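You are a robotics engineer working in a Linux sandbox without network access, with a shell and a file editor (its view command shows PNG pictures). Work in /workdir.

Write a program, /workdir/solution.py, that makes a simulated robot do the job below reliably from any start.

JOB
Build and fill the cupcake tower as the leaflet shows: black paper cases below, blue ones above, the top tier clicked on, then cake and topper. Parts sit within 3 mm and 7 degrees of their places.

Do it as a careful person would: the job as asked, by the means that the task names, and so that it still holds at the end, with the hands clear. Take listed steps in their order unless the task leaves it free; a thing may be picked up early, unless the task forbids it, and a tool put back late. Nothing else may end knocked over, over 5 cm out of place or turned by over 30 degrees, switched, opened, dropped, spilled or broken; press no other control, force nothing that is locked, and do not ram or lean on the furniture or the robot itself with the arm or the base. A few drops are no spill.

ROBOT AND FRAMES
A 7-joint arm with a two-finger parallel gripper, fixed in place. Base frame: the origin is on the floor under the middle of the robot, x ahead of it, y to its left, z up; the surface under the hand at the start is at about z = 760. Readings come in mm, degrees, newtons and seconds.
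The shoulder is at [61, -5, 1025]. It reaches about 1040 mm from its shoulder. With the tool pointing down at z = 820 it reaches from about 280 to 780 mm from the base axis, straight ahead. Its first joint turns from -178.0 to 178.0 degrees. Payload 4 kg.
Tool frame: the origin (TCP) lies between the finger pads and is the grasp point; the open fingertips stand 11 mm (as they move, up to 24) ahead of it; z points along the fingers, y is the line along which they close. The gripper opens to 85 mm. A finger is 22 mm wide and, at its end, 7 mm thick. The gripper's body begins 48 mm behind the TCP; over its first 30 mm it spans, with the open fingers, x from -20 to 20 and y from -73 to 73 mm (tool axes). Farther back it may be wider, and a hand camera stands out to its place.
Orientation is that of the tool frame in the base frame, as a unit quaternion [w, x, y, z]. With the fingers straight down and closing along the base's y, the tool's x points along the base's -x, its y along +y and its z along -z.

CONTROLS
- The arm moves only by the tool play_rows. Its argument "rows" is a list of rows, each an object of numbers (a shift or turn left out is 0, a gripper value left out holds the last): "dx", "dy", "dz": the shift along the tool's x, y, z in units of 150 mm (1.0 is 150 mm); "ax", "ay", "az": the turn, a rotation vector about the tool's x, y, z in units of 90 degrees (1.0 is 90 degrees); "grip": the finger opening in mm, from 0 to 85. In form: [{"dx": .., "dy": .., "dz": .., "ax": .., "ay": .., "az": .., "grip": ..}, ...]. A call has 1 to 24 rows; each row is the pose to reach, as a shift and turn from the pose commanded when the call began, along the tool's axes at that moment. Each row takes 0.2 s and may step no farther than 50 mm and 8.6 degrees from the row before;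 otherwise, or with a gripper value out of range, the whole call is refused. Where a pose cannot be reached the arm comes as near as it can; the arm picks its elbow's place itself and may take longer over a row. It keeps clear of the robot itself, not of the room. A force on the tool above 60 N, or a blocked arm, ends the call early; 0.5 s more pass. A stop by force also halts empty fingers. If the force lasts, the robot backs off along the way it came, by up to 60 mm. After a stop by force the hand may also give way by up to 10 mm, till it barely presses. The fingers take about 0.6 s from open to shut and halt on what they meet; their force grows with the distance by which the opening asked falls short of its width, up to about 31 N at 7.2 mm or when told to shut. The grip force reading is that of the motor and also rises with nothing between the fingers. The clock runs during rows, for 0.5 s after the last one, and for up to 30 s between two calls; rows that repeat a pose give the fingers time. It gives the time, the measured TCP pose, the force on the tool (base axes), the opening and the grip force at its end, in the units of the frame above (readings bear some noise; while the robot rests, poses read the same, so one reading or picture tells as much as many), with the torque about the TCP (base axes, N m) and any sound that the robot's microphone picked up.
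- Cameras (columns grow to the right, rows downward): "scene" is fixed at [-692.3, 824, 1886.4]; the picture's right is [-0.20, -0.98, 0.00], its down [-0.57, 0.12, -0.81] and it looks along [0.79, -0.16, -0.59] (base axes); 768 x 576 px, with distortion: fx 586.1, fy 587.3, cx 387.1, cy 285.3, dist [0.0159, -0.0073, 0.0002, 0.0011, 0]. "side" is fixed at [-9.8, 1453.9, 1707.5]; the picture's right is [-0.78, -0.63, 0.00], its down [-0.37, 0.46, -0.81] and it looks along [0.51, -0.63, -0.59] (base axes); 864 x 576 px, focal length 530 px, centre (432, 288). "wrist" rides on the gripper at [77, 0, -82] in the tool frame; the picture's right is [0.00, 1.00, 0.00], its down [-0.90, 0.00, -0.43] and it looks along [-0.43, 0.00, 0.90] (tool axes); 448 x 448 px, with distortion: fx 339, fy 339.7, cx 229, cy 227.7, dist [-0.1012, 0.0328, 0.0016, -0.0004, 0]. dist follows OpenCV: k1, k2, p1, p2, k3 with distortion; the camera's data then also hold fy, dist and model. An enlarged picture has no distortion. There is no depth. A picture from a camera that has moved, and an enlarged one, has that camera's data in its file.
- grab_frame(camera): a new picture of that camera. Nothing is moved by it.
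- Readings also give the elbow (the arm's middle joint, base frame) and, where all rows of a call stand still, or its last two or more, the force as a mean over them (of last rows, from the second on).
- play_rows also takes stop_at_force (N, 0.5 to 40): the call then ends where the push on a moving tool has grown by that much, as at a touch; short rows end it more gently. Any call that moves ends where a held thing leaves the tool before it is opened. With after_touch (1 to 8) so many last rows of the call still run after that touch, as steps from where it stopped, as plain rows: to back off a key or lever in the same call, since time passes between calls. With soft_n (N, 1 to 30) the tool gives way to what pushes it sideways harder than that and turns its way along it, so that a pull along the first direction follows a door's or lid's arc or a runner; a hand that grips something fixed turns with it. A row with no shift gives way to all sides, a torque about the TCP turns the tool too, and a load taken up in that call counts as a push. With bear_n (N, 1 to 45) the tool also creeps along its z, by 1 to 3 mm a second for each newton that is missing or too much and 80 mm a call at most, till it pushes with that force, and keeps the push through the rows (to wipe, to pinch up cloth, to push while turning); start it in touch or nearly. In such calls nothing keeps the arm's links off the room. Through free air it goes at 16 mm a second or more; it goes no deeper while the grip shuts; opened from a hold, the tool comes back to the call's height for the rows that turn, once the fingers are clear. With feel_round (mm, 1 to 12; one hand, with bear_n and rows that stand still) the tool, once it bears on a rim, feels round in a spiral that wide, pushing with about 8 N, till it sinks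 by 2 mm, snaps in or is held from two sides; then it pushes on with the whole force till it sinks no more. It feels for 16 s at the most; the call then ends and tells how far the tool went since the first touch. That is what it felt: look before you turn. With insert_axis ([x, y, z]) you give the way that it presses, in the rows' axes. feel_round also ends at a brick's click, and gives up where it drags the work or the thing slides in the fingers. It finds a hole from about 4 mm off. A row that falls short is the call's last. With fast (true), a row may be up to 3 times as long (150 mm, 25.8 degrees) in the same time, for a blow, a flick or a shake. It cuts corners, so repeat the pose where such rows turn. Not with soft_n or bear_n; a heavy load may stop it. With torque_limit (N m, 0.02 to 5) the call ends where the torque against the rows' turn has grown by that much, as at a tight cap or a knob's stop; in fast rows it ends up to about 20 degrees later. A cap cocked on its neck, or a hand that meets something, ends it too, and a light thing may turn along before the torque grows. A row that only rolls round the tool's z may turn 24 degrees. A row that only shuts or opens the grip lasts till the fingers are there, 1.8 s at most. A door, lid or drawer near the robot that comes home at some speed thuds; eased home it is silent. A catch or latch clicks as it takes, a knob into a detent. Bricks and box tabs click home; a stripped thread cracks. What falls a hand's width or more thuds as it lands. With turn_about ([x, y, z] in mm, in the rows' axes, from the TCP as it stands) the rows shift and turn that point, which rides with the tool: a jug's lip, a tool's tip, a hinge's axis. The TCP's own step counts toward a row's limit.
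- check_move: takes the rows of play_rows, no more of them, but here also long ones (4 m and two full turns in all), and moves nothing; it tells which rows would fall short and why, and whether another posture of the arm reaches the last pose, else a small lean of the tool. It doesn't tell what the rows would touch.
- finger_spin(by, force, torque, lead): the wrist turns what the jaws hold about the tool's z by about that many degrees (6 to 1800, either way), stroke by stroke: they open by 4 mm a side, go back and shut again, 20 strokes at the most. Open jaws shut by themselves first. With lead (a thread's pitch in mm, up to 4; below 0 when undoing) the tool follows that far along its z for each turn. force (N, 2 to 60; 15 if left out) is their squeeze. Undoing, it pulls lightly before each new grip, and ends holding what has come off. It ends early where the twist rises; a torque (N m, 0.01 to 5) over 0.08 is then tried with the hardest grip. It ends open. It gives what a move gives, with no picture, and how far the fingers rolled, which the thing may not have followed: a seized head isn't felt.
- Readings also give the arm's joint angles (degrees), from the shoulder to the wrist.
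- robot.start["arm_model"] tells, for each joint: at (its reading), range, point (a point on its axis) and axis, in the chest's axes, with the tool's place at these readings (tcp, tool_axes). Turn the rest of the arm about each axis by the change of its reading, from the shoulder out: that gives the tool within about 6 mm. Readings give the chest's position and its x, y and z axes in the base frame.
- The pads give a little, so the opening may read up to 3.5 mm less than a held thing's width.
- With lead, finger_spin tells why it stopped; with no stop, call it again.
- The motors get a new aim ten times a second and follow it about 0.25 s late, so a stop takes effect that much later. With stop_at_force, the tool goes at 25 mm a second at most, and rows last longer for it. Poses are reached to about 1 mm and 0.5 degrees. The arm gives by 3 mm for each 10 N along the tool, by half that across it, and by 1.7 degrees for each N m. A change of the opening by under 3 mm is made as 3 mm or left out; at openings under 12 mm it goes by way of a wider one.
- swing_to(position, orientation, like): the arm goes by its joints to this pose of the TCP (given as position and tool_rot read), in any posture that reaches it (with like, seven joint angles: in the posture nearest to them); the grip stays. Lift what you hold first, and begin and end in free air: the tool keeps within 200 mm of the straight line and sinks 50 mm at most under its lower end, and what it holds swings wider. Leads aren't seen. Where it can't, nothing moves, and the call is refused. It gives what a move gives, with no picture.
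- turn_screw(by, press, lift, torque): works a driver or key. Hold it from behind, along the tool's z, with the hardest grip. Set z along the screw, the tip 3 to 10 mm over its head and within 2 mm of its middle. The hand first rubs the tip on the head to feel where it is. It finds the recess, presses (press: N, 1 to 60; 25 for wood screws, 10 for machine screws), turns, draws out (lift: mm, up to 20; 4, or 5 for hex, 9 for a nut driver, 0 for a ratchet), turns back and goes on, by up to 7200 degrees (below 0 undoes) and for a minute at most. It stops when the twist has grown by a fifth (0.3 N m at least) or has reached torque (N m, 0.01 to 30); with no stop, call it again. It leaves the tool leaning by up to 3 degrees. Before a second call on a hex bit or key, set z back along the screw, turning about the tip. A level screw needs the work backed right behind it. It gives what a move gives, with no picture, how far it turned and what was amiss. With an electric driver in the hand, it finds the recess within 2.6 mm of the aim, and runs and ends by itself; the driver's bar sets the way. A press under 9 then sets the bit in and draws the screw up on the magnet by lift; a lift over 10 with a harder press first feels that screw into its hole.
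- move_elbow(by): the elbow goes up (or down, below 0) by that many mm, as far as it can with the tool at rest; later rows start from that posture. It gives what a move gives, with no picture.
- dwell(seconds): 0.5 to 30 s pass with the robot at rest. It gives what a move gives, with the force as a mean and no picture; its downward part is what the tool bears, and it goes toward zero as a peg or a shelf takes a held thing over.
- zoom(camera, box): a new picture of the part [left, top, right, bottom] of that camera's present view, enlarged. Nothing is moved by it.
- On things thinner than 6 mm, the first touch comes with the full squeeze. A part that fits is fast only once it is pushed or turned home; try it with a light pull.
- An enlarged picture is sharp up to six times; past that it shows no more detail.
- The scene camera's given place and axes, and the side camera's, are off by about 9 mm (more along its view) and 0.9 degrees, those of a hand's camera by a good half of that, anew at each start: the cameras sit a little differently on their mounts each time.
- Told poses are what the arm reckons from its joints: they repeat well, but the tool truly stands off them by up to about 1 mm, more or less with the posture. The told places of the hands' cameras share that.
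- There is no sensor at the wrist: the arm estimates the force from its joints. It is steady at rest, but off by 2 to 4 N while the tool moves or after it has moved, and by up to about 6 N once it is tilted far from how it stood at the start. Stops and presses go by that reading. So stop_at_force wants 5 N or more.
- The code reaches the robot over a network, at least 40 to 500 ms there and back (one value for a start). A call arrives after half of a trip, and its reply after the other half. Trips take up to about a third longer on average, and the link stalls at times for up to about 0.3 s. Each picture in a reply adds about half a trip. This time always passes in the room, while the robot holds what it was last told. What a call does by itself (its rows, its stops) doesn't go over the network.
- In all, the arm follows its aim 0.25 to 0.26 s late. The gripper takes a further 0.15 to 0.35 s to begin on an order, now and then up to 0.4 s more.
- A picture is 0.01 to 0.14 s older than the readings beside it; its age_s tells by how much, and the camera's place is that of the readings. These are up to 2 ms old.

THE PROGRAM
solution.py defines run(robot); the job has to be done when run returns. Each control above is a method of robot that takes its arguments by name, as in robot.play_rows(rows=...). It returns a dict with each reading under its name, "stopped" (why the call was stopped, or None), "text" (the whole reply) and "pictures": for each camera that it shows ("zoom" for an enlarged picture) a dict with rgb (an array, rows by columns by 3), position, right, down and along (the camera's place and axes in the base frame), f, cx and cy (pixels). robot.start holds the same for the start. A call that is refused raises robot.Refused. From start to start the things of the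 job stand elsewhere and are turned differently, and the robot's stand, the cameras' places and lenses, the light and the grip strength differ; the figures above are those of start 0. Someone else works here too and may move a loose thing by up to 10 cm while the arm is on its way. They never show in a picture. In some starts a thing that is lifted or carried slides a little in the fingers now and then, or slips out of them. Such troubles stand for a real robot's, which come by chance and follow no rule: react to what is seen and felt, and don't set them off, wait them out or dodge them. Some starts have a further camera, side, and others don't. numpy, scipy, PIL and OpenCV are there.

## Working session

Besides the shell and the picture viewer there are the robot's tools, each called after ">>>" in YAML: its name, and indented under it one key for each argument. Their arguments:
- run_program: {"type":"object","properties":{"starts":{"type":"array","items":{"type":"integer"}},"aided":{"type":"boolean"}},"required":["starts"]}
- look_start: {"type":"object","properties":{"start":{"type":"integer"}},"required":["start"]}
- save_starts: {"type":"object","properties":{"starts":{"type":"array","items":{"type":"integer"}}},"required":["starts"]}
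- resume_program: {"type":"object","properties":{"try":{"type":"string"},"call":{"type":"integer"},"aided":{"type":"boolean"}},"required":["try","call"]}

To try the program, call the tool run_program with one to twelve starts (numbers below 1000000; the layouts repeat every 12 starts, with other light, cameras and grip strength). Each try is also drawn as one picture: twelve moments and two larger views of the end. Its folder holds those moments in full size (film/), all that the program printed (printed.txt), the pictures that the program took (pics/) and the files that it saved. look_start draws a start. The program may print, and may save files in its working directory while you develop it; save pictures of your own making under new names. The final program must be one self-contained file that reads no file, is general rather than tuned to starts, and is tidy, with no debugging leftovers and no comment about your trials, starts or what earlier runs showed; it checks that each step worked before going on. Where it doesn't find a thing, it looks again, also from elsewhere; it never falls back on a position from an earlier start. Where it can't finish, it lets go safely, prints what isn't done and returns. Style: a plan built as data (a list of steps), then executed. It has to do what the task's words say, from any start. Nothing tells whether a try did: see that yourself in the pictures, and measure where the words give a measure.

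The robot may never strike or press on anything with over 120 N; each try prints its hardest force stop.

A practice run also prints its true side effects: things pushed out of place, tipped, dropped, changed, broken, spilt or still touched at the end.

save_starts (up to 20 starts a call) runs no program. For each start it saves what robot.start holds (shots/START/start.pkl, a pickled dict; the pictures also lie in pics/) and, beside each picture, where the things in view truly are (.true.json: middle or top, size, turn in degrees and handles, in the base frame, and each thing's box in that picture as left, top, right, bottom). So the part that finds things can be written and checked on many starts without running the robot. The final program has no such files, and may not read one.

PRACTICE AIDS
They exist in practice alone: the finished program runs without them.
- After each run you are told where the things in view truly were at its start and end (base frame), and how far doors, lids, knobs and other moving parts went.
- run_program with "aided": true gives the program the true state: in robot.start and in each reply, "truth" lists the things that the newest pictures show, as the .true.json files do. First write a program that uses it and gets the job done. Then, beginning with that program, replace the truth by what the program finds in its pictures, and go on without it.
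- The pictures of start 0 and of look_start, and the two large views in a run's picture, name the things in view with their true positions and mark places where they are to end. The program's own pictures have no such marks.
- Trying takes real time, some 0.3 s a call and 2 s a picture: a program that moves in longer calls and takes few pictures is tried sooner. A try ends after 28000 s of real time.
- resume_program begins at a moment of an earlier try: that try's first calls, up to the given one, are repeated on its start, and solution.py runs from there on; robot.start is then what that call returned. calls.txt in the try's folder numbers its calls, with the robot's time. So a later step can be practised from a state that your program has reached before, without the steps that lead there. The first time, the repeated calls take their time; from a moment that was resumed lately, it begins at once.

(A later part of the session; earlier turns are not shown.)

```bash
cd /workdir && cat src/g_arm.py
```

```text
# ---------------------------------------------------------------- the hand, and room for it

DOWN = pose(turn=Y * 180)
LENS = np.array([[0, -.903, -.43, 77], [1, 0, 0, 0], [0, -.43, .903, -82], [0, 0, 0, 1]])
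WIDE = 85.0


def tip_reach(opening):
    """How far the fingertips stand ahead of the TCP."""
    return np.sqrt(57.15 ** 2 - (opening / 2 - 5.6) ** 2) - 33.0


def finger_corners(opening):
    """Corner points of the two fingers in the tool frame."""
    tip = tip_reach(opening)
    return [np.array([(x * half, side * (opening / 2 + y), tip + z) for x in (-1, 1)
                      for half, y, z in ((12, -1, 1), (12, 8.5, 1), (13, 17, -38), (13, -1, -42))]) for side in (-1, 1)]


def hand_balls(opening):
    """Balls (x, y, z, radius) that fill the fingers, the gripper, its camera and the wrist."""
    tip, half = tip_reach(opening), opening / 2
    finger = [(x, half + 4, tip - back, 4.3) for x in (-7.5, 0, 7.5) for back in (3.5, 11)]
    finger += [(x, half + 6, tip - back, 6.5) for x in (-5.5, 5.5) for back in (20, 31)]
    finger += [(0, half + 12, tip - 48, 16), (0, half + 13, tip - 68, 19), (0, half + 8, -80, 20), (0, 18, -72, 22),
               (62, 28, -140, 26)]
    body = [(0, 0, -108, 42), (86, 0, -98, 23), (60, 0, -118, 18), (-44, 0, -108, 29)]
    body += [(0, 0, -z, 48) for z in (150, 195, 240, 280, 315)]
    return np.array(body + [(x, side * y, z, r) for x, y, z, r in finger for side in (-1, 1)])


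BOARD = 9.0                                         # thickness of the boards
LEAFLET_WIDTH, LEAFLET_HEIGHT, LEAFLET_LEAN = 420.0, 297.0, 28.0
BACKDROP = [(300, -40, 100), (0, 120, 260), (0, 300, 700)]      # decorations: from this far aside and back, this high
CRUISE = 90.0                                       # no loose part stands this high
MARGIN = 14.0                                       # the room that the hand leaves on its way
GRID = 5.0
STRIP = np.stack(np.meshgrid(np.arange(-680, 680, GRID), np.arange(-380, 0, GRID), 0, indexing="ij"), -1)[:, :, 0]


@dataclass
class Room:
    """What is known to stand about. The table's frame lies at the leaflet's foot: x to the right, y away."""
    level: float = 760.0
    table: np.ndarray = None
    cloth: np.ndarray = None        # over the strip before the leaflet: how far bare cloth reaches all round; below 0 off it
    things: list = field(default_factory=list)

    def clearance(self, poses, balls, ignore=()):
        """The least distance between the balls and anything else, for each pose of the tool."""
        poses = np.asarray(poses)
        p = np.einsum("nij,bj->nbi", poses[:, :3, :3], balls[:, :3]) + poses[:, None, :3, 3]
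        gap = p[..., 2] - self.level
        if self.table is not None:
            x, y, z = np.moveaxis(apply(inv(self.table), p), -1, 0)
            lean = np.radians(LEAFLET_LEAN)
            gap = np.minimum(gap, outside(z * np.sin(lean) - y * np.cos(lean), np.abs(x) - LEAFLET_WIDTH / 2,
                                          z - LEAFLET_HEIGHT * np.cos(lean)))
            for aside, back, height in BACKDROP:
                gap = np.minimum(gap, outside(aside - np.abs(x), back - y, z - height))
            if self.cloth is not None:
                cells = (np.stack([x, y]) - STRIP[0, 0, :2, None, None]) / GRID
                gap = np.minimum(gap, outside(map_coordinates(self.cloth, cells, order=1), z - BOARD))
        for thing in self.things:
            if thing not in ignore:
                gap = np.minimum(gap, thing.distance(p))
        return (gap - balls[:, 3]).min(axis=1)


def lean_and_yaw(T):
    """Splits a tool orientation into a yaw of the upright tool, and a lean about a level axis."""
    upright = aligned(T, -Z)
    return turn_of(T @ inv(upright)), bearing(-upright[:3, 0])


def tool(at, yaw, lean=(0, 0, 0)):
    """The tool pointing down with its camera looking toward the yaw, then leant."""
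    return placed(pose(turn=lean) @ spin(yaw) @ DOWN, at)


def between(A, B, whole_turns=0, step=20.0):
    """Poses from A (left out) to B; turning and shifting go together."""
    (lean_a, yaw_a), (lean_b, yaw_b) = lean_and_yaw(A), lean_and_yaw(B)
    turn, shift = wrap(yaw_b - yaw_a) + 360 * whole_turns, B[:3, 3] - A[:3, 3]
    count = int(np.ceil(max(norm(shift) / step, (1.2 * abs(turn) + norm(lean_b - lean_a)) / 7.5, 1e-6)))
    return [tool(A[:3, 3] + shift * s, yaw_a + turn * s, lean_a + (lean_b - lean_a) * s)
            for s in np.arange(1, count + 1) / count]


class Trouble(Exception):
    """A step has gone wrong; the scene has to be looked at again."""


class Slip(Trouble):
    """The held part has lost touch with the fingers, if only for a moment."""


class Arm:
    """Moves the tool, and knows what it can reach."""

    def __init__(self, robot, room):
        self.robot, self.room, self.load = robot, room, None
        model = robot.start["arm_model"]
        joints = np.array(model["point"])
        self.shoulder = np.array(robot.start["chest position"]) + [*joints[0, :2], joints[1, 2]]
        self.upper, self.fore = norm(joints[3] - joints[1]), norm(joints[5] - joints[3])
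        self.hand = norm(np.array(model["tcp"]) - joints[5])
        self.read(robot.start)

    def read(self, reply, command=None):
        """Takes in a reply. Each move lands a little beside the commanded pose, so that one is tracked as well."""
        w, x, y, z = reply["tool_rot"]
        self.reply, self.opening = reply, min(reply["opening"], WIDE)
        self.pose = self.command = pose(reply["position"], Rotation.from_quat([x, y, z, w]).as_rotvec(degrees=True))
        if command is not None:
            miss = inv(command) @ self.pose
            if norm(miss[:3, 3]) < 1.7 and norm(turn_of(miss)) < .8:
                self.command = command @ pose(.3 * miss[:3, 3], .3 * turn_of(miss))

    def posture(self, poses):
        """With the elbow up: the wrist's distance from the shoulder, and the last three joints' angles."""
        poses = np.asarray(poses)
        wrist = poses[:, :3, 3] - self.hand * poses[:, :3, 2] - self.shoulder
        span = norm(wrist)
        corner = np.arccos(np.clip((self.fore ** 2 + span ** 2 - self.upper ** 2) / (2 * self.fore * span), -1, 1))
        slope = np.arccos(wrist[:, 2] / span) + corner
        forearm = Rotation.from_euler("ZY", np.c_[np.arctan2(wrist[:, 1], wrist[:, 0]), slope])
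        R = forearm.inv().as_matrix() @ poses[:, :3, :3]
        return (span, -np.degrees(np.arctan2(R[:, 1, 2], R[:, 0, 2])), np.degrees(np.arccos(np.clip(R[:, 2, 2], -1, 1))),
                -np.degrees(np.arctan2(-R[:, 2, 1], R[:, 2, 0])))

    def ease(self, poses, angles=None):
        """How far each pose is from the arm's limits (mm or degrees); below 0 it is out of reach."""
        span, twist, bend, roll = angles or self.posture(poses)
        return np.min([self.upper + self.fore - 3 - span, (span - 275) / 3, 150 - np.abs(twist), bend - 18, 114 - bend,
                       162 - np.abs(roll)], axis=0)

    def can_follow(self, poses):
        span, twist, bend, roll = self.posture([self.pose, *poses])
        roll = np.unwrap(roll, period=360)
        roll -= 360 * np.round((roll[0] - self.reply["joint angles"][6]) / 360)
        ease = self.ease(None, (span, np.unwrap(twist, period=360), bend, roll))
        return ease.min() >= min(ease[0] - 3, -1.5)

    def carried(self):
        """The held part, if any, where it is now."""
        return [Thing(self.load.kind, self.pose @ self.load.pose)] if self.load else []

    def balls(self, opening=None):
        balls = hand_balls(self.opening if opening is None else opening)
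        return balls if self.load is None else np.vstack([balls, np.pad(self.load.hull(), ((0, 0), (0, 1)))])

    def within_reach(self, T, most_bend=110.0):
        """T, drawn in toward the shoulder as far as the arm's length and the wrist's bend demand."""
        inward = unit((self.shoulder - apply(T, -Z * self.hand)) * [1, 1, 0])
        poses = [placed(T, T[:3, 3] + inward * distance) for distance in range(0, 500, 5)]
        span, _, bend, _ = self.posture(poses)
        return poses[np.argmax((span < self.upper + self.fore - 10) & (bend < most_bend))]

    def route(self, goal, room_at_ends=MARGIN):
        """The lowest clear way to the goal that passes over all loose things, as legs of poses; None if there is none."""
        start, balls = self.command, self.balls()
        near_start, near_goal = np.minimum(self.room.clearance([start, goal], balls) - 1, room_at_ends)
        safe = [T[2, 3] + max(self.room.level + CRUISE - np.min(apply(T, balls[:, :3])[:, 2] - balls[:, 3]), 0)
                for T in (start, goal)]
        direct = norm(start[:2, 3] - goal[:2, 3]) < 30 or safe == [start[2, 3], goal[2, 3]]
        ways = [([start, goal], [max(min(near_start, near_goal), 1)])] * int(direct)
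        for height in max(safe) + np.arange(0, 330, 25):
            over = [self.within_reach(raised(T, height - T[2, 3])) for T in (start, goal)]
            for upright in ([], [self.within_reach(aligned(T, -Z)) for T in over]):
                ways.append(([start, over[0], *upright, over[1], goal],
                             [near_start, *[MARGIN] * (1 + len(upright)), near_goal]))
        for (stops, margins), turns in itertools.product(ways, (0, 1, -1)):
            legs = [[A, *between(A, B, turns * (i == len(margins) // 2), 20 if self.load else 32)]
                    for i, (A, B) in enumerate(zip(stops, stops[1:]))]
            if self.can_follow(sum(legs, [])) and all(self.room.clearance(leg, balls).min() >= margin
                                                      for leg, margin in zip(legs, margins)):
                return [leg[1:] for leg in legs if len(leg) > 2 or np.abs(leg[0] - leg[1]).max() > .01]
        return self.route(goal, 3) if room_at_ends > 3 else None

    def play(self, poses, grip=None, **options):
        """Plays the poses; gives why that was stopped, or None."""
        for part in (poses[i:i + 22] for i in range(0, len(poses), 22)):
            steps = inv(self.command) @ np.array(part)
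            rows = [dict(zip(("dx", "dy", "dz", "ax", "ay", "az"), np.r_[step[:3, 3] / 150, turn_of(step) / 90].tolist()),
                         **({} if grip is None else {"grip": float(grip)})) for step in steps]
            reply = self.robot.play_rows(rows=rows, **options)
            free = not reply["stopped"] and "bear_n" not in options
            self.read(reply, part[-1] if free else None)
            if reply["stopped"] or free and norm(self.pose[:3, 3] - part[-1][:3, 3]) > 12:
                return reply["stopped"] or "it fell short"
        return None

    def slide(self, goal, step=12.0, **options):
        """A straight move."""
        return self.play(between(self.command, goal, step=step), **options)

    def feel(self, goal, force):
        """A straight move that ends at a touch. The force reading wavers, so it takes two stops in one place."""
        for _ in range(4):
            start = self.pose
            if not self.slide(goal, stop_at_force=force) or norm(self.pose[:3, 3] - goal[:3, 3]) < 2.5:
                return True
            if norm(self.pose[:3, 3] - start[:3, 3]) < 1.5:
                break
        return False

    def unmirror(self):
        """Swings the arm into its plain posture if its shoulder or wrist stands the other way round."""
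        joints, toward = self.reply["joint angles"], bearing(self.pose[:3, 3] - self.shoulder)
        if (abs(wrap(joints[0] - toward)) > 95 or joints[5] < 0) and self.room.clearance([self.pose], self.balls())[0] > 80:
            roll = np.copysign(90, joints[6])
            goal = self.within_reach(tool(self.pose[:3, 3], toward - roll))
            x, y, z, w = Rotation.from_matrix(goal[:3, :3]).as_quat().tolist()
            self.read(self.robot.swing_to(position=goal[:3, 3].tolist(), orientation=[w, x, y, z],
                                          like=[float(toward), 20, 0, 80, 0, 80, float(roll)]))

    def travel(self, goal):
        self.unmirror()
        legs = self.route(goal)
        if legs is None:
            raise Trouble("there is no clear way for the arm")
        for leg in legs:
            if abs(self.reply["joint angles"][2]) > 35 and len(leg) > 5:
                self.read(self.robot.move_elbow(by=200))
            stopped = self.play(leg)
            if stopped:
                raise (Slip if "left the tool" in stopped else Trouble)("the arm was stopped on its way: " + stopped)

    def grip(self, opening):
        if self.load or abs(opening - self.opening) > 2:
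            self.play([self.command] * 4, min(opening, WIDE))
```

```bash
cd /workdir && cat src/i_build.py | sed -n 1,300p
```

```text
# ---------------------------------------------------------------- the plan

@dataclass
class Joint:
    depth: float        # how far the part sinks in
    turns: int          # in how many turns about its axis the part is right; 0: in any
    lean: float         # how far the hand may lean from the part's axis
    keyed: bool = False
    click: bool = False
    wobble: float = 0.0     # how far the part can lean in it


WELL = Joint(WELL_DEPTH, 1, 35)
SQUARE = Joint(PEG_HEIGHT, 4, 20, keyed=True)
SNAP = Joint(9, 0, 20, click=True)
DOWEL = Joint(20, 0, 35)
HOLE = Joint(19, 2, 90, wobble=2)
TABLE = Joint(0, 0, 120)


@dataclass(eq=False)
class Step:
    """Puts a part of a kind on the part of an earlier step, at a seat in that part's frame."""
    kind: Kind
    on: "Step" = None
    seat: np.ndarray = None
    joint: Joint = None
    clicked: bool = False   # whether its joint has been heard to click
    thing: Thing = None     # the part, once it is seen to sit right


def make_plan():
    """The leaflet's steps, in its order. The bottom tier stays where it stands."""
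    bottom = Step(BOTTOM)
    red = Step(RED_PILLAR, bottom, Z * 36, SQUARE)
    lower = [Step(CHOCOLATE, bottom, well + Z * (28 - WELL_DEPTH), WELL) for well in BOTTOM_WELLS]
    middle = Step(MIDDLE, red, Z * 62, SQUARE)
    blue = Step(BLUE_PILLAR, middle, Z * 24, SQUARE)
    upper = [Step(VANILLA, middle, well + Z * (10 - WELL_DEPTH), WELL) for well in MIDDLE_WELLS]
    top = Step(TOP, blue, Z * 62, SNAP)
    cake = Step(CAKE, top, Z * 20, DOWEL)
    topper = Step(TOPPER, cake, Z * 25, HOLE)
    return [bottom, red, *lower, middle, blue, *upper, top, cake, topper]


# ---------------------------------------------------------------- handling

HOVER, LEAST_HOVER = 75.0, 45.0     # how far the hand keeps back before it takes a part, and after it lets go
PITCHES = (0, 10, 18, 26, 35, 45, 55, 65, 78, 90, 100, 110, 120)
BEST_MERIT = 22.0


def backed(T, distance):
    """The tool drawn back along its fingers."""
    return T @ pose(-Z * distance)


def grasps(thing, hold, most_lean):
    """The ways to take a thing by a hold: (how awkward, the tool's pose in the thing's frame)."""
    up = thing.pose[2, :3]
    pitches = sorted({sign * pitch for pitch in PITCHES if pitch <= most_lean for sign in (1, -1)})
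    sides = hold.sides or bearing(up) * (tilt_of(thing.pose) > 4) + np.arange(0, 360, 15)
    for side, pitch, roll, shift in itertools.product(sides, pitches, hold.rolls, hold.shifts):
        for dip in {hold.dip, min(hold.dip, 6) if pitch else hold.dip}:
            tips = pose(Z * hold.height, Y * roll) @ spin(side) @ pose(turn=Y * pitch) @ DOWN @ pose([shift, 0, dip])
            if up @ tips[:3, 2] < -.5:
                hides_stick = thing.kind is TOPPER and pitch > 0
                cost = .35 * abs(pitch) + .1 * abs(roll) + abs(shift) + 3 * (dip < hold.dip) + 6 * hides_stick
                yield cost, backed(tips, tip_reach(hold.width))


class Hand:
    """Takes parts, and puts them down."""

    def __init__(self, arm, eyes, room):
        self.arm, self.eyes, self.room = arm, eyes, room
        self.hold, self.origin, self.vacated = None, None, []

    def merit(self, poses, opening, ignore=(), hover=HOVER):
        """How well the open hand can come to each pose and go again; minus infinity where it can't."""
        poses, merit = np.asarray(poses), np.full(len(poses), -np.inf)
        ease = np.array([self.arm.ease(backed(poses, distance)) for distance in (0, hover, HOVER)])
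        able = ease[:2].min(axis=0) > 0
        if able.any():
            balls = hand_balls(opening)
            gap = np.min([self.room.clearance(backed(poses[able], back), balls, ignore) for back in (0, 22, 45)], axis=0)
            score = .6 * np.minimum(gap / 9, 1) + .4 * np.minimum(ease.min(axis=0)[able] / 22, 1)
            merit[able] = np.where(gap > .8, BEST_MERIT * score, -np.inf)
        return merit

    def turning(self, poses):
        """What it costs to turn the hand to each pose."""
        return .01 * np.abs(wrap(np.array([lean_and_yaw(T)[1] for T in poses]) - lean_and_yaw(self.arm.pose)[1]))

    def choose_grasp(self, thing, seats, joint):
        """The best way to take the thing that also lets it be put on one of the seats: (merit, hold, grasp)."""
        holds = [replace(hold, gape=hold.width + spare) for spare in (20, 9) for hold in thing.kind.holds]
        best = (-np.inf, None, None)
        for hold, handicap in zip(holds, itertools.count(0, 25)):
            ways = list(grasps(thing, hold, joint.lean)) if seats and best[0] < 2 * BEST_MERIT - handicap else []
            if not ways:
                continue
            poses = thing.pose @ np.array([grasp for _, grasp in ways])
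            merits = self.merit(poses, hold.gape, [thing] * (thing.kind is TOPPER)) - self.turning(poses)
            merits -= [cost + handicap for cost, _ in ways]
            for i in np.argsort(-merits):
                if merits[i] + BEST_MERIT <= best[0] + 1:
                    break
                total = merits[i] + self.merit(np.array(seats) @ ways[i][1], hold.width + 12, [thing], LEAST_HOVER + 8).max()
                if total > best[0]:
                    best = (total, hold, ways[i][1])
        return best

    def stands_flat(self, thing):
        """Whether the thing stands upright on the cloth or a board; if so, its pose is set to that."""
        height = thing.pose[2, 3] - self.room.level
        support = 0 if height < BOARD / 2 else BOARD
        flat = tilt_of(thing.pose) < 6 and abs(height - support) < 3.5 and thing.kind is not TOPPER
        if flat:
            thing.pose = raised(aligned(thing.pose, Z), support - height)
        return flat

    def approach(self, thing, seats, joint):
        """Brings the open hand over the thing and measures it from there; gives the pose in which to take it."""
        arm, eyes, name = self.arm, self.eyes, thing.kind.name
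        checked = not self.stands_flat(thing) and eyes.inspect(thing)
        for _ in range(4):
            _, self.hold, grasp = self.choose_grasp(thing, seats, joint)
            if grasp is None:
                raise Trouble(f"the {name} can't be reached")
            hover = backed(thing.pose @ grasp, HOVER)
            arm.grip(min(arm.opening, self.hold.gape))
            arm.travel(hover)
            arm.grip(self.hold.gape)
            TAG[0] = 'hover'
            views = [eyes.view(thing)]
            slack = (4, 4, .7, 1, 1, 5) if self.stands_flat(thing) else (2, 2, 1, 1.5, 1.5, 2)
            if eyes.measure(thing, views, slack) or checked:
                goal = thing.pose @ grasp
                in_line = norm(backed(goal, HOVER)[:3, 3] - hover[:3, 3]) < 9
                if in_line and self.merit([goal], arm.opening, [thing])[0] > -np.inf:
                    return goal
            else:
                checked = eyes.inspect(thing, views)
                if not checked:
                    break
        raise Trouble(f"the {name} is no longer where it was")

    def take(self, thing, seats, joint):
        """Closes the fingers on the thing, in a way that suits one of the seats."""
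        arm = self.arm
        goal = self.approach(thing, seats, joint)
        arm.slide(backed(goal, 55))
        if not arm.feel(goal, 7):
            arm.slide(backed(goal, HOVER))
            raise Trouble(f"the fingers met something on their way to the {thing.kind.name}")
        self.close(thing.kind)
        held = inv(arm.pose) @ thing.pose
        arm.load, self.origin = Thing(thing.kind, pose(-Y * apply(held, Z * self.hold.height)[1]) @ held), thing.pose
        self.room.things.remove(thing)

    def pick(self, thing, seats, joint):
        """Takes the thing and lifts it."""
        arm = self.arm
        self.take(thing, seats, joint)
        if self.stands_flat(thing):
            self.vacated.append(thing.pose[:3, 3])
        in_stand = thing.kind is TOPPER and tilt_of(thing.pose) < 12
        lifted = pose(28 * (thing.pose[:3, 2] if in_stand else Z)) @ arm.command
        for _ in range(3):
            stopped = not self.holds() or arm.slide(lifted, step=7)
            if stopped or not self.holds() or arm.reply["grip_force"] < .3:
                self.look_at_load()
            if not stopped:
                return
        raise Trouble(f"the {thing.kind.name} didn't come up with the fingers")

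    def close(self, kind):
        """Shuts the fingers. On a soft part they can lose their hold before they settle, so the hand stays till they have."""
        for _ in range(6):
            if not self.arm.play([self.arm.command] * (20 if kind.soft else 4), self.hold.squeeze):
                break

    def holds(self):
        """Whether the fingers' readings allow for the part being there; a soft one is held too lightly to be felt."""
        felt = self.arm.reply["grip_force"] > 1 or self.arm.load.kind.soft
        return felt and abs(self.arm.opening - self.hold.width) < 7.5

    def sees_load(self):
        """Measures how the held part sits in the fingers; gives the view, if it is there."""
        TAG[0] = 'load'
        return self.holds() and self.eyes.measure_load(self.hold)

    def look_at_load(self):
        arm, kind = self.arm, self.arm.load.kind
        views = self.sees_load()
        if not views:
            raise Trouble(f"the {kind.name} has slipped")
        if kind is RED_PILLAR:
            yaws = np.arange(0, 90, 1.5)
            scores = peg_scores(views, arm.pose @ arm.load.pose @ pose(Z * 62.2), yaws)
            P('peg yaw', wrap(yaws[gaussian_filter1d(scores, 2, mode="wrap").argmax()], 90))
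            arm.load.pose = arm.load.pose @ spin(wrap(yaws[gaussian_filter1d(scores, 2, mode="wrap").argmax()], 90))

    def lift_clear(self):
        """Draws the held part straight up out of whatever it sits in."""
        arm = self.arm
        higher = [raised(arm.command, height) for height in range(0, 40, 6)]
        clear = self.room.clearance(higher, np.pad(arm.load.hull(), ((0, 0), (0, 1)))) > 4
        if not clear[0]:
            arm.play(higher[1:1 + clear.argmax() if clear.any() else None])

    def carry(self, seats, joint):
        """Carries the held part over the best of the seats; gives that seat's number."""
        arm = self.arm
        for _ in range(3):
            self.lift_clear()
            goals = np.array(seats) @ inv(arm.load.pose)
            merit = self.merit(goals, self.hold.width + 12, hover=LEAST_HOVER) - self.turning(goals)
            merit -= .01 * norm(goals[:, :3, 3] - arm.pose[:3, 3])
            try:
                for i in np.argsort(-merit)[:8]:
                    if merit[i] > -np.inf and arm.route(raised(goals[i], joint.depth + 25)) is not None:
                        arm.travel(raised(goals[i], joint.depth + 25))
                        return i
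                break
            except Slip:
                self.look_at_load()
        raise Trouble(f"the {arm.load.kind.name} can't be brought to its place")

    def hover(self, seats, joint):
        """Carries the held part over a seat, and again if it turns out to sit askew; gives that seat's number."""
        for _ in range(3):
            number, before = self.carry(seats, joint), self.arm.load.pose
            self.look_at_load()
            if norm(turn_of(inv(before) @ self.arm.load.pose)) < 6:
                break
        return number

    def short_of(self, seat):
        """How far the held part is above the seat."""
        return (self.arm.pose @ self.arm.load.pose)[2, 3] - seat[2, 3]

    def lower(self, seat, joint):
        goal = seat @ inv(self.arm.load.pose)
        if self.short_of(seat) > joint.depth + 5:
            self.arm.feel(raised(goal, joint.depth + 4), 8)
        self.arm.feel(raised(goal, -1), 6)
        P('short', self.short_of(seat))

    def press(self, poses, force):
        self.arm.play(poses, bear_n=force, insert_axis=(self.arm.command[:3, :3].T @ -Z).tolist())

    def turned_on(self, seat, angle):
        """The tool's pose, at its present height, with the held part turned so far from the seat."""
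        goal = seat @ spin(angle) @ inv(self.arm.load.pose)
        return raised(goal, self.arm.command[2, 3] - goal[2, 3])

    def work_in(self, seat, joint):
        """Turns the held part on a square peg until that is in, and rocks it if it then binds; gives the turn."""
        way = max((1, -1), key=lambda way: self.arm.ease([self.turned_on(seat, way * a) for a in (35, 70, 105)]).min())
        for angle in way * np.arange(0, 105, 8):
            if angle:
                self.press([self.turned_on(seat, angle - way * back) for back in (6, 4, 2, 0, 0)], 5)
                P('twist', angle, self.short_of(seat))
                if self.short_of(seat) < joint.depth - 2:
                    self.lower(seat @ spin(angle), joint)
            if 3 < self.short_of(seat) < joint.depth - 2.5:
                self.press([self.turned_on(seat, angle - way * back) for back in (1, 3, 1, 0, -1) * 2], 12)
                P('rock', angle, self.short_of(seat))
            if self.short_of(seat) < joint.depth / 2:
                break
        return angle

    def click_home(self):
        """Presses the held part down; tells whether it was heard to click."""
        for force in (30, 42):
            self.press([self.arm.command] * 10, force)
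            if "snap" in self.arm.reply["text"] or "click" in self.arm.reply["text"]:
                return True
        return False

    def release(self, seat):
        """Lets go of the held part and draws back; gives it as a thing in the room."""
        arm = self.arm
        thing = Thing(arm.load.kind, seat)
        arm.grip(max(self.hold.width, arm.opening) + 12)
        arm.load = None
        self.room.things.append(thing)
        arm.slide(backed(arm.command, HOVER if arm.ease([backed(arm.command, HOVER)]) > -1.5 else LEAST_HOVER))
        return thing

    def lean_back(self, thing, joint):
        """Tips a part that leans across its hole over to the wall at which its foot stands; gives it anew."""
        self.take(thing, [aligned(thing.pose, Z)], joint)
        righted = aligned(thing.pose, Z - np.radians(joint.wobble) * heading(bearing(thing.pose[:3, 2])))
        self.arm.slide(righted @ inv(thing.pose) @ self.arm.command, step=2)
        return self.release(righted)

    def parking(self, thing, boards=True):
```

```bash
cd /workdir && cat src/i_build.py | sed -n 300,600p
```

```text
    def parking(self, thing, boards=True):
        """Places near by where the thing could be left for a moment: on the bare cloth, or where parts stood on a board."""
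        room, size = self.room, thing.kind.size
        inland = apply(room.table, STRIP[room.cloth < -size] + Z * BOARD)
        spots = np.vstack([apply(room.table, STRIP[room.cloth > size + 6])] +
                          [inland[norm(inland - place) < 25] for place in self.vacated if boards])
        free = np.min([other.distance(spots + Z * 15) for other in room.things if other is not thing], axis=0)
        worth = np.minimum(free - size, 45) - .1 * np.abs(norm(spots - self.arm.shoulder) - 580)
        worth -= .05 * norm(spots - thing.middle)
        spots, chosen = spots[free > size + 10][np.argsort(-worth[free > size + 10])], []
        while len(spots) and len(chosen) < 4:
            chosen.append(pose(spots[0]))
            spots = spots[norm(spots - spots[0]) > 70]
        return chosen

    def make_ready(self, thing, seats, joint):
        """Sets down a thing that can't go straight to its seat: upright, or else lying a handier way round."""
        spots = self.parking(thing)
        upright = [spot @ spin(yaw) for spot in spots for yaw in range(0, 360, 15) if thing.kind is not TOPPER]
        rests = upright
        if self.choose_grasp(thing, upright, TABLE)[2] is None:
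            self.room.things.remove(thing)
            lying = [Thing(thing.kind, spot @ way @ spin(bearing(way[2]) - bearing(thing.pose[2])))
                     for spot in spots[:2] for rest in thing.kind.rests if 45 < rest[0] < 100
                     for way in stances(thing.kind, rest)[::2]]
            merits = [self.choose_grasp(other, upright[:24] or seats, TABLE if upright else joint)[0] for other in lying]
            rests = [other.pose for other, merit in zip(lying, merits) if merit > max(merits) - 8]
            self.room.things.append(thing)
        self.pick(thing, rests, TABLE)
        rest = rests[self.hover(rests, TABLE)]
        self.lower(rest, TABLE)
        self.release(rest)

    def let_go(self):
        """Empties the hand: a part that is still held is put back where it was taken from."""
        arm = self.arm
        if arm.load is None:
            return
        if self.sees_load() or self.holds() and not arm.load.kind.soft:
            try:
                self.carry([self.origin], TABLE)
                self.lower(self.origin, TABLE)
            except Trouble:
                arm.feel(raised(arm.command, -self.short_of(pose(Z * self.room.level))), 6)
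        self.room.things.remove(self.release(self.origin))


# ---------------------------------------------------------------- building

ATTEMPTS = 6
CLOSE_FIT, FAIR_FIT = (2.9, 5.0), (3.8, 6.5)        # mm and degrees, as seen; a part is first put again if it is just fair


class Builder:
    """Carries out the steps of a plan."""

    def __init__(self, robot, plan):
        self.robot, self.plan, self.room = robot, plan, Room()
        self.arm = Arm(robot, self.room)
        self.eyes = Eyes(robot, self.arm, self.room)
        self.hand = Hand(self.arm, self.eyes, self.room)

    def survey(self):
        TAG[0] = 'survey'
        self.eyes.survey([step.kind for step in self.plan if step.thing is None])

    def take_stock(self):
        """Finds the bottom tier, and then the other parts."""
        self.room.things = []
        TAG[0] = 'cal'
        self.plan[0].thing = self.eyes.find_table()
        self.room.things = [self.plan[0].thing]
        self.survey()

    def seats(self, step):
        """The poses in which the step's part is right. The bottom tier sets the turn of all parts."""
        seat = placed(self.plan[0].thing.pose, apply(aligned(step.on.thing.pose, Z), step.seat))
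        count = step.joint.turns or 24
        return [aligned(seat, Z) @ spin(360 * k / count) for k in range(count)]

    def aims(self, step):
        """The seats. A part that can wobble is set against the near side of its hole, where it stays more upright."""
        seats = self.seats(step)
        pivot = pose(apply(seats[0], -Z * step.joint.depth))
        lean = pose(turn=step.joint.wobble * unit(np.cross(Z, self.arm.shoulder - pivot[:3, 3])))
        return [pivot @ lean @ inv(pivot) @ seat for seat in seats]

    def gauge(self):
        """The highest part of the tower that shows well where the tower stands."""
        return [step.thing for step in self.plan if step.thing and step.kind in (BOTTOM, MIDDLE, TOP, CAKE)][-1]

    def measure_tower(self, views, slack=2.0):
        gauge = self.gauge()
        before = gauge.pose[:3, 3]
        reaches = [reach for reach in (16, 8, 4, 2, 1, 1) if reach <= 2 * slack]
        seen = self.eyes.measure(gauge, views, (slack, slack, .5, .3, .3, slack), reaches)
        for thing in self.room.things:
            if thing.seated and thing is not gauge:
                thing.pose = pose(gauge.pose[:3, 3] - before) @ thing.pose
        return seen

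    def seek_tower(self):
        """Looks from farther off for a tower that has been shifted or turned."""
        bottom, tower = self.plan[0].thing, [thing for thing in self.room.things if thing.seated]
        views = self.eyes.views_from([(bottom.middle, turn, 35, 460) for turn in (70, -70)])

        def attempt(start):
            parts = [Thing(thing.kind, start @ inv(bottom.pose) @ thing.pose) for thing in tower if thing is not bottom]
            T, met = refine(views, BOTTOM, start, parts, (8, 8, .5, .3, .3, 8), (13, 8, 4, 2, 1))
            P('seek', sh(T), met)
            return np.nan_to_num(met), T

        places = [T[:3, 3] for T in [bottom.pose, *guesses(views, BOTTOM, around(bottom.pose[:3, 3], 130, 6), 1)]]
        starts = [placed(bottom.pose, place) @ spin(yaw) for place in places for yaw in (0, 20, -20)]
        met, T = max(map(attempt, starts), key=lambda found: found[0])
        if met > .45:
            move = T @ inv(bottom.pose)
            for thing in tower:
                thing.pose = move @ thing.pose

    def candidates(self, step):
        """The loose parts for a step. One at its seat comes first; then one by the tower, which others would hem in."""
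        seat, tower = self.seats(step)[0][:3, 3], self.plan[0].thing.middle
        things = [thing for thing in self.room.things if thing.kind is step.kind and not thing.seated]
        return ([thing for thing in things if norm(thing.pose[:3, 3] - seat) < 30] or
                [thing for thing in things if norm((thing.middle - tower)[:2]) < 150] or things)

    def fetch(self, step):
        """Takes up a part for the step, setting it down on the way if the hand needs another grip."""
        seats = self.aims(step)
        for _ in range(4):
            things = self.candidates(step)
            if not things:
                raise Trouble(f"no {step.kind.name} is to be seen")
            merits = [self.hand.choose_grasp(thing, seats, step.joint)[0] for thing in things]
            P('merits', np.round(merits, 1))
            if max(merits) > -np.inf:
                return self.hand.pick(things[np.argmax(merits)], seats, step.joint)
            self.hand.make_ready(min(things, key=lambda thing: tilt_of(thing.pose)), seats, step.joint)
        raise Trouble(f"the {step.kind.name} can't be taken so that it would go on")

    def even_out(self, seat, angle):
        """Turns the tier under the held pillar till it is square with the bottom one; a twist drags it along."""
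        turn = 0.0
        for _ in range(5):
            TAG[0] = 'even'
            seen = self.measure_tower([self.eyes.view()], 4)
            askew = wrap(bearing(self.gauge().pose[:3, 0]) - bearing(self.plan[0].thing.pose[:3, 0]), 90)
            P('dragged', askew)
            if not seen or abs(askew) < 1.2:
                break
            turn = -askew - .7 * np.sign(askew)
            self.arm.play([self.hand.turned_on(seat, angle + turn * part) for part in (.3, .6, 1, 1)])
            angle += turn
        if turn:
            self.arm.slide(self.hand.turned_on(seat, angle - 2 * np.sign(turn)))

    def sight(self, step, number, wary):
        """Measures the tower from where the hand hovers; gives the step's seat of that number."""
        TAG[0] = 'base'
        if self.measure_tower([self.eyes.view()]) is False and wary:
            raise Trouble("the tower isn't where it was")
        return self.aims(step)[number]

    def insert(self, step, wary):
        """Puts the held part into its joint; gives the seat."""
        hand, joint = self.hand, step.joint
        for _ in range(4):
            seat = self.sight(step, hand.hover(self.aims(step), joint), wary)
            hand.lower(seat, joint)
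            angle = hand.work_in(seat, joint) if joint.keyed else 0
            if joint.keyed and step.on.kind is MIDDLE and hand.short_of(seat) < 4:
                self.even_out(seat, angle)
            if joint.click and not step.clicked and hand.short_of(seat) < joint.depth - 1.5:
                step.clicked = hand.click_home()
            if hand.hold.squeeze and joint.depth > WELL_DEPTH:
                hand.look_at_load()
            if step.clicked or not joint.click and hand.short_of(seat) < 4:
                return seat
        raise Trouble(f"the {step.kind.name} doesn't go in")

    def thread(self, step, wary):
        """Puts the topper's stick into its hole. The white stick doesn't show over the cake, so it is measured on the way."""
        hand, joint = self.hand, step.joint
        over_cloth = [spot @ spin(yaw) @ placed(hand.origin, Z * 16)
                      for spot in hand.parking(Thing(step.kind, hand.origin), boards=False) for yaw in range(0, 360, 15)]
        follow = hand.sees_load if hand.hold.rolls[1:] else self.eyes.measure_slide
        for _ in range(4):
            hand.carry(over_cloth or [hand.origin], TABLE)
            hand.look_at_load()
            seat = self.sight(step, hand.carry(self.aims(step), joint), wary)
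            if follow():
                hand.lower(raised(seat, joint.depth - 5), TABLE)
                if hand.short_of(seat) < joint.depth - 3 and follow():
                    hand.lower(seat, TABLE)
                    return seat
        raise Trouble(f"the {step.kind.name} doesn't go in")

    def put(self, step, wary):
        """Puts a part in the step's place; gives it, as it is then seen to sit."""
        if step.kind is TOPPER and any(thing.kind is TOPPER and tilt_of(thing.pose) > 45 for thing in self.room.things):
            step = replace(step, joint=replace(step.joint, turns=0))        # a second grip will turn it right
        self.fetch(step)
        thing = self.confirm(self.hand.release((self.thread if step.kind is TOPPER else self.insert)(step, wary)))
        for _ in range(2):
            if step.joint.wobble and step.joint.turns and tilt_of(thing.pose) > step.joint.wobble + 1.7:
                P('lean back', tilt_of(thing.pose))
                thing = self.confirm(self.hand.lean_back(thing, step.joint))
        return thing

    def confirm(self, thing):
        """Measures a part that has just been let go."""
        TAG[0] = 'after'
        if not self.eyes.inspect(thing, [self.eyes.view(thing)]):
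            self.room.things.remove(thing)
            raise Trouble(f"the {thing.kind.name} didn't stay in its place")
        return thing

    def recover(self, step):
        """Empties the hand and looks at everything again; gives the step's part if that is on the tower."""
        self.hand.let_go()
        TAG[0] = 'recover'
        views = self.eyes.views_from([(self.gauge().middle, turn, 35, 380) for turn in (60, -60)])
        if not self.measure_tower(views, 8):
            if self.plan[1].thing is None:
                return self.take_stock()
            self.seek_tower()
        thing = Thing(step.kind, self.seats(step)[0])
        self.room.things = [other for other in self.room.things if other.seated or other.distance(thing.pose[:3, 3]) > 10]
        if self.eyes.inspect(thing):
            self.room.things.append(thing)
            return thing
        return self.survey()

    def judge(self, step, thing, most_shift, most_turn):
        """Counts the step as done if the thing sits well enough."""
        seat = min(self.seats(step), key=lambda seat: norm(turn_of(inv(seat) @ thing.pose)))
        turn = norm(turn_of(inv(seat) @ thing.pose)) if thing.kind.shows_turn else tilt_of(thing.pose)
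        shift = apply(thing.pose, Z * 20) - apply(seat, Z * 20)
        P('judge', shift.round(1), 'turn %.1f' % turn)
        fits = max(norm(shift[:2]), shift[2], -shift[2] / 2) < most_shift and turn < most_turn
        if fits and step.clicked == step.joint.click:
            thing.pose = placed(aligned(thing.pose, Z), seat[:3, 3])
            thing.seated, step.thing = True, thing
        else:
            print(f"The {thing.kind.name} doesn't sit right yet.")

    def carry_out(self, step):
        """Works on a step until its part is seen to sit right; gives why that failed, or None."""
        trouble = None
        for attempt in range(ATTEMPTS):
            try:
                if step.on is None:
                    return self.take_stock()
                thing = self.recover(step) if trouble else None
                self.judge(step, thing or self.put(step, attempt == 0), *(CLOSE_FIT if attempt < 2 else FAIR_FIT))
                trouble = None
                if step.thing:
                    return None
            except (Trouble, self.robot.Refused) as error:
                P('TROUBLE', error)
                trouble = str(error)
                print(f"Looking again, as {trouble}.")
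        return trouble or f"the {step.kind.name} doesn't sit right"


def run(robot):
    plan = make_plan()
    builder = Builder(robot, plan)
    for number, step in enumerate(plan):
        failure = builder.carry_out(step)
        if failure:
            print(f"Stopped, as {failure}. Not done: " + ", ".join(later.kind.name for later in plan[number:]))
            with suppress(Trouble, robot.Refused):
                builder.hand.let_go()
            return
    print("The tower is built, and each part was seen to sit right.")
```

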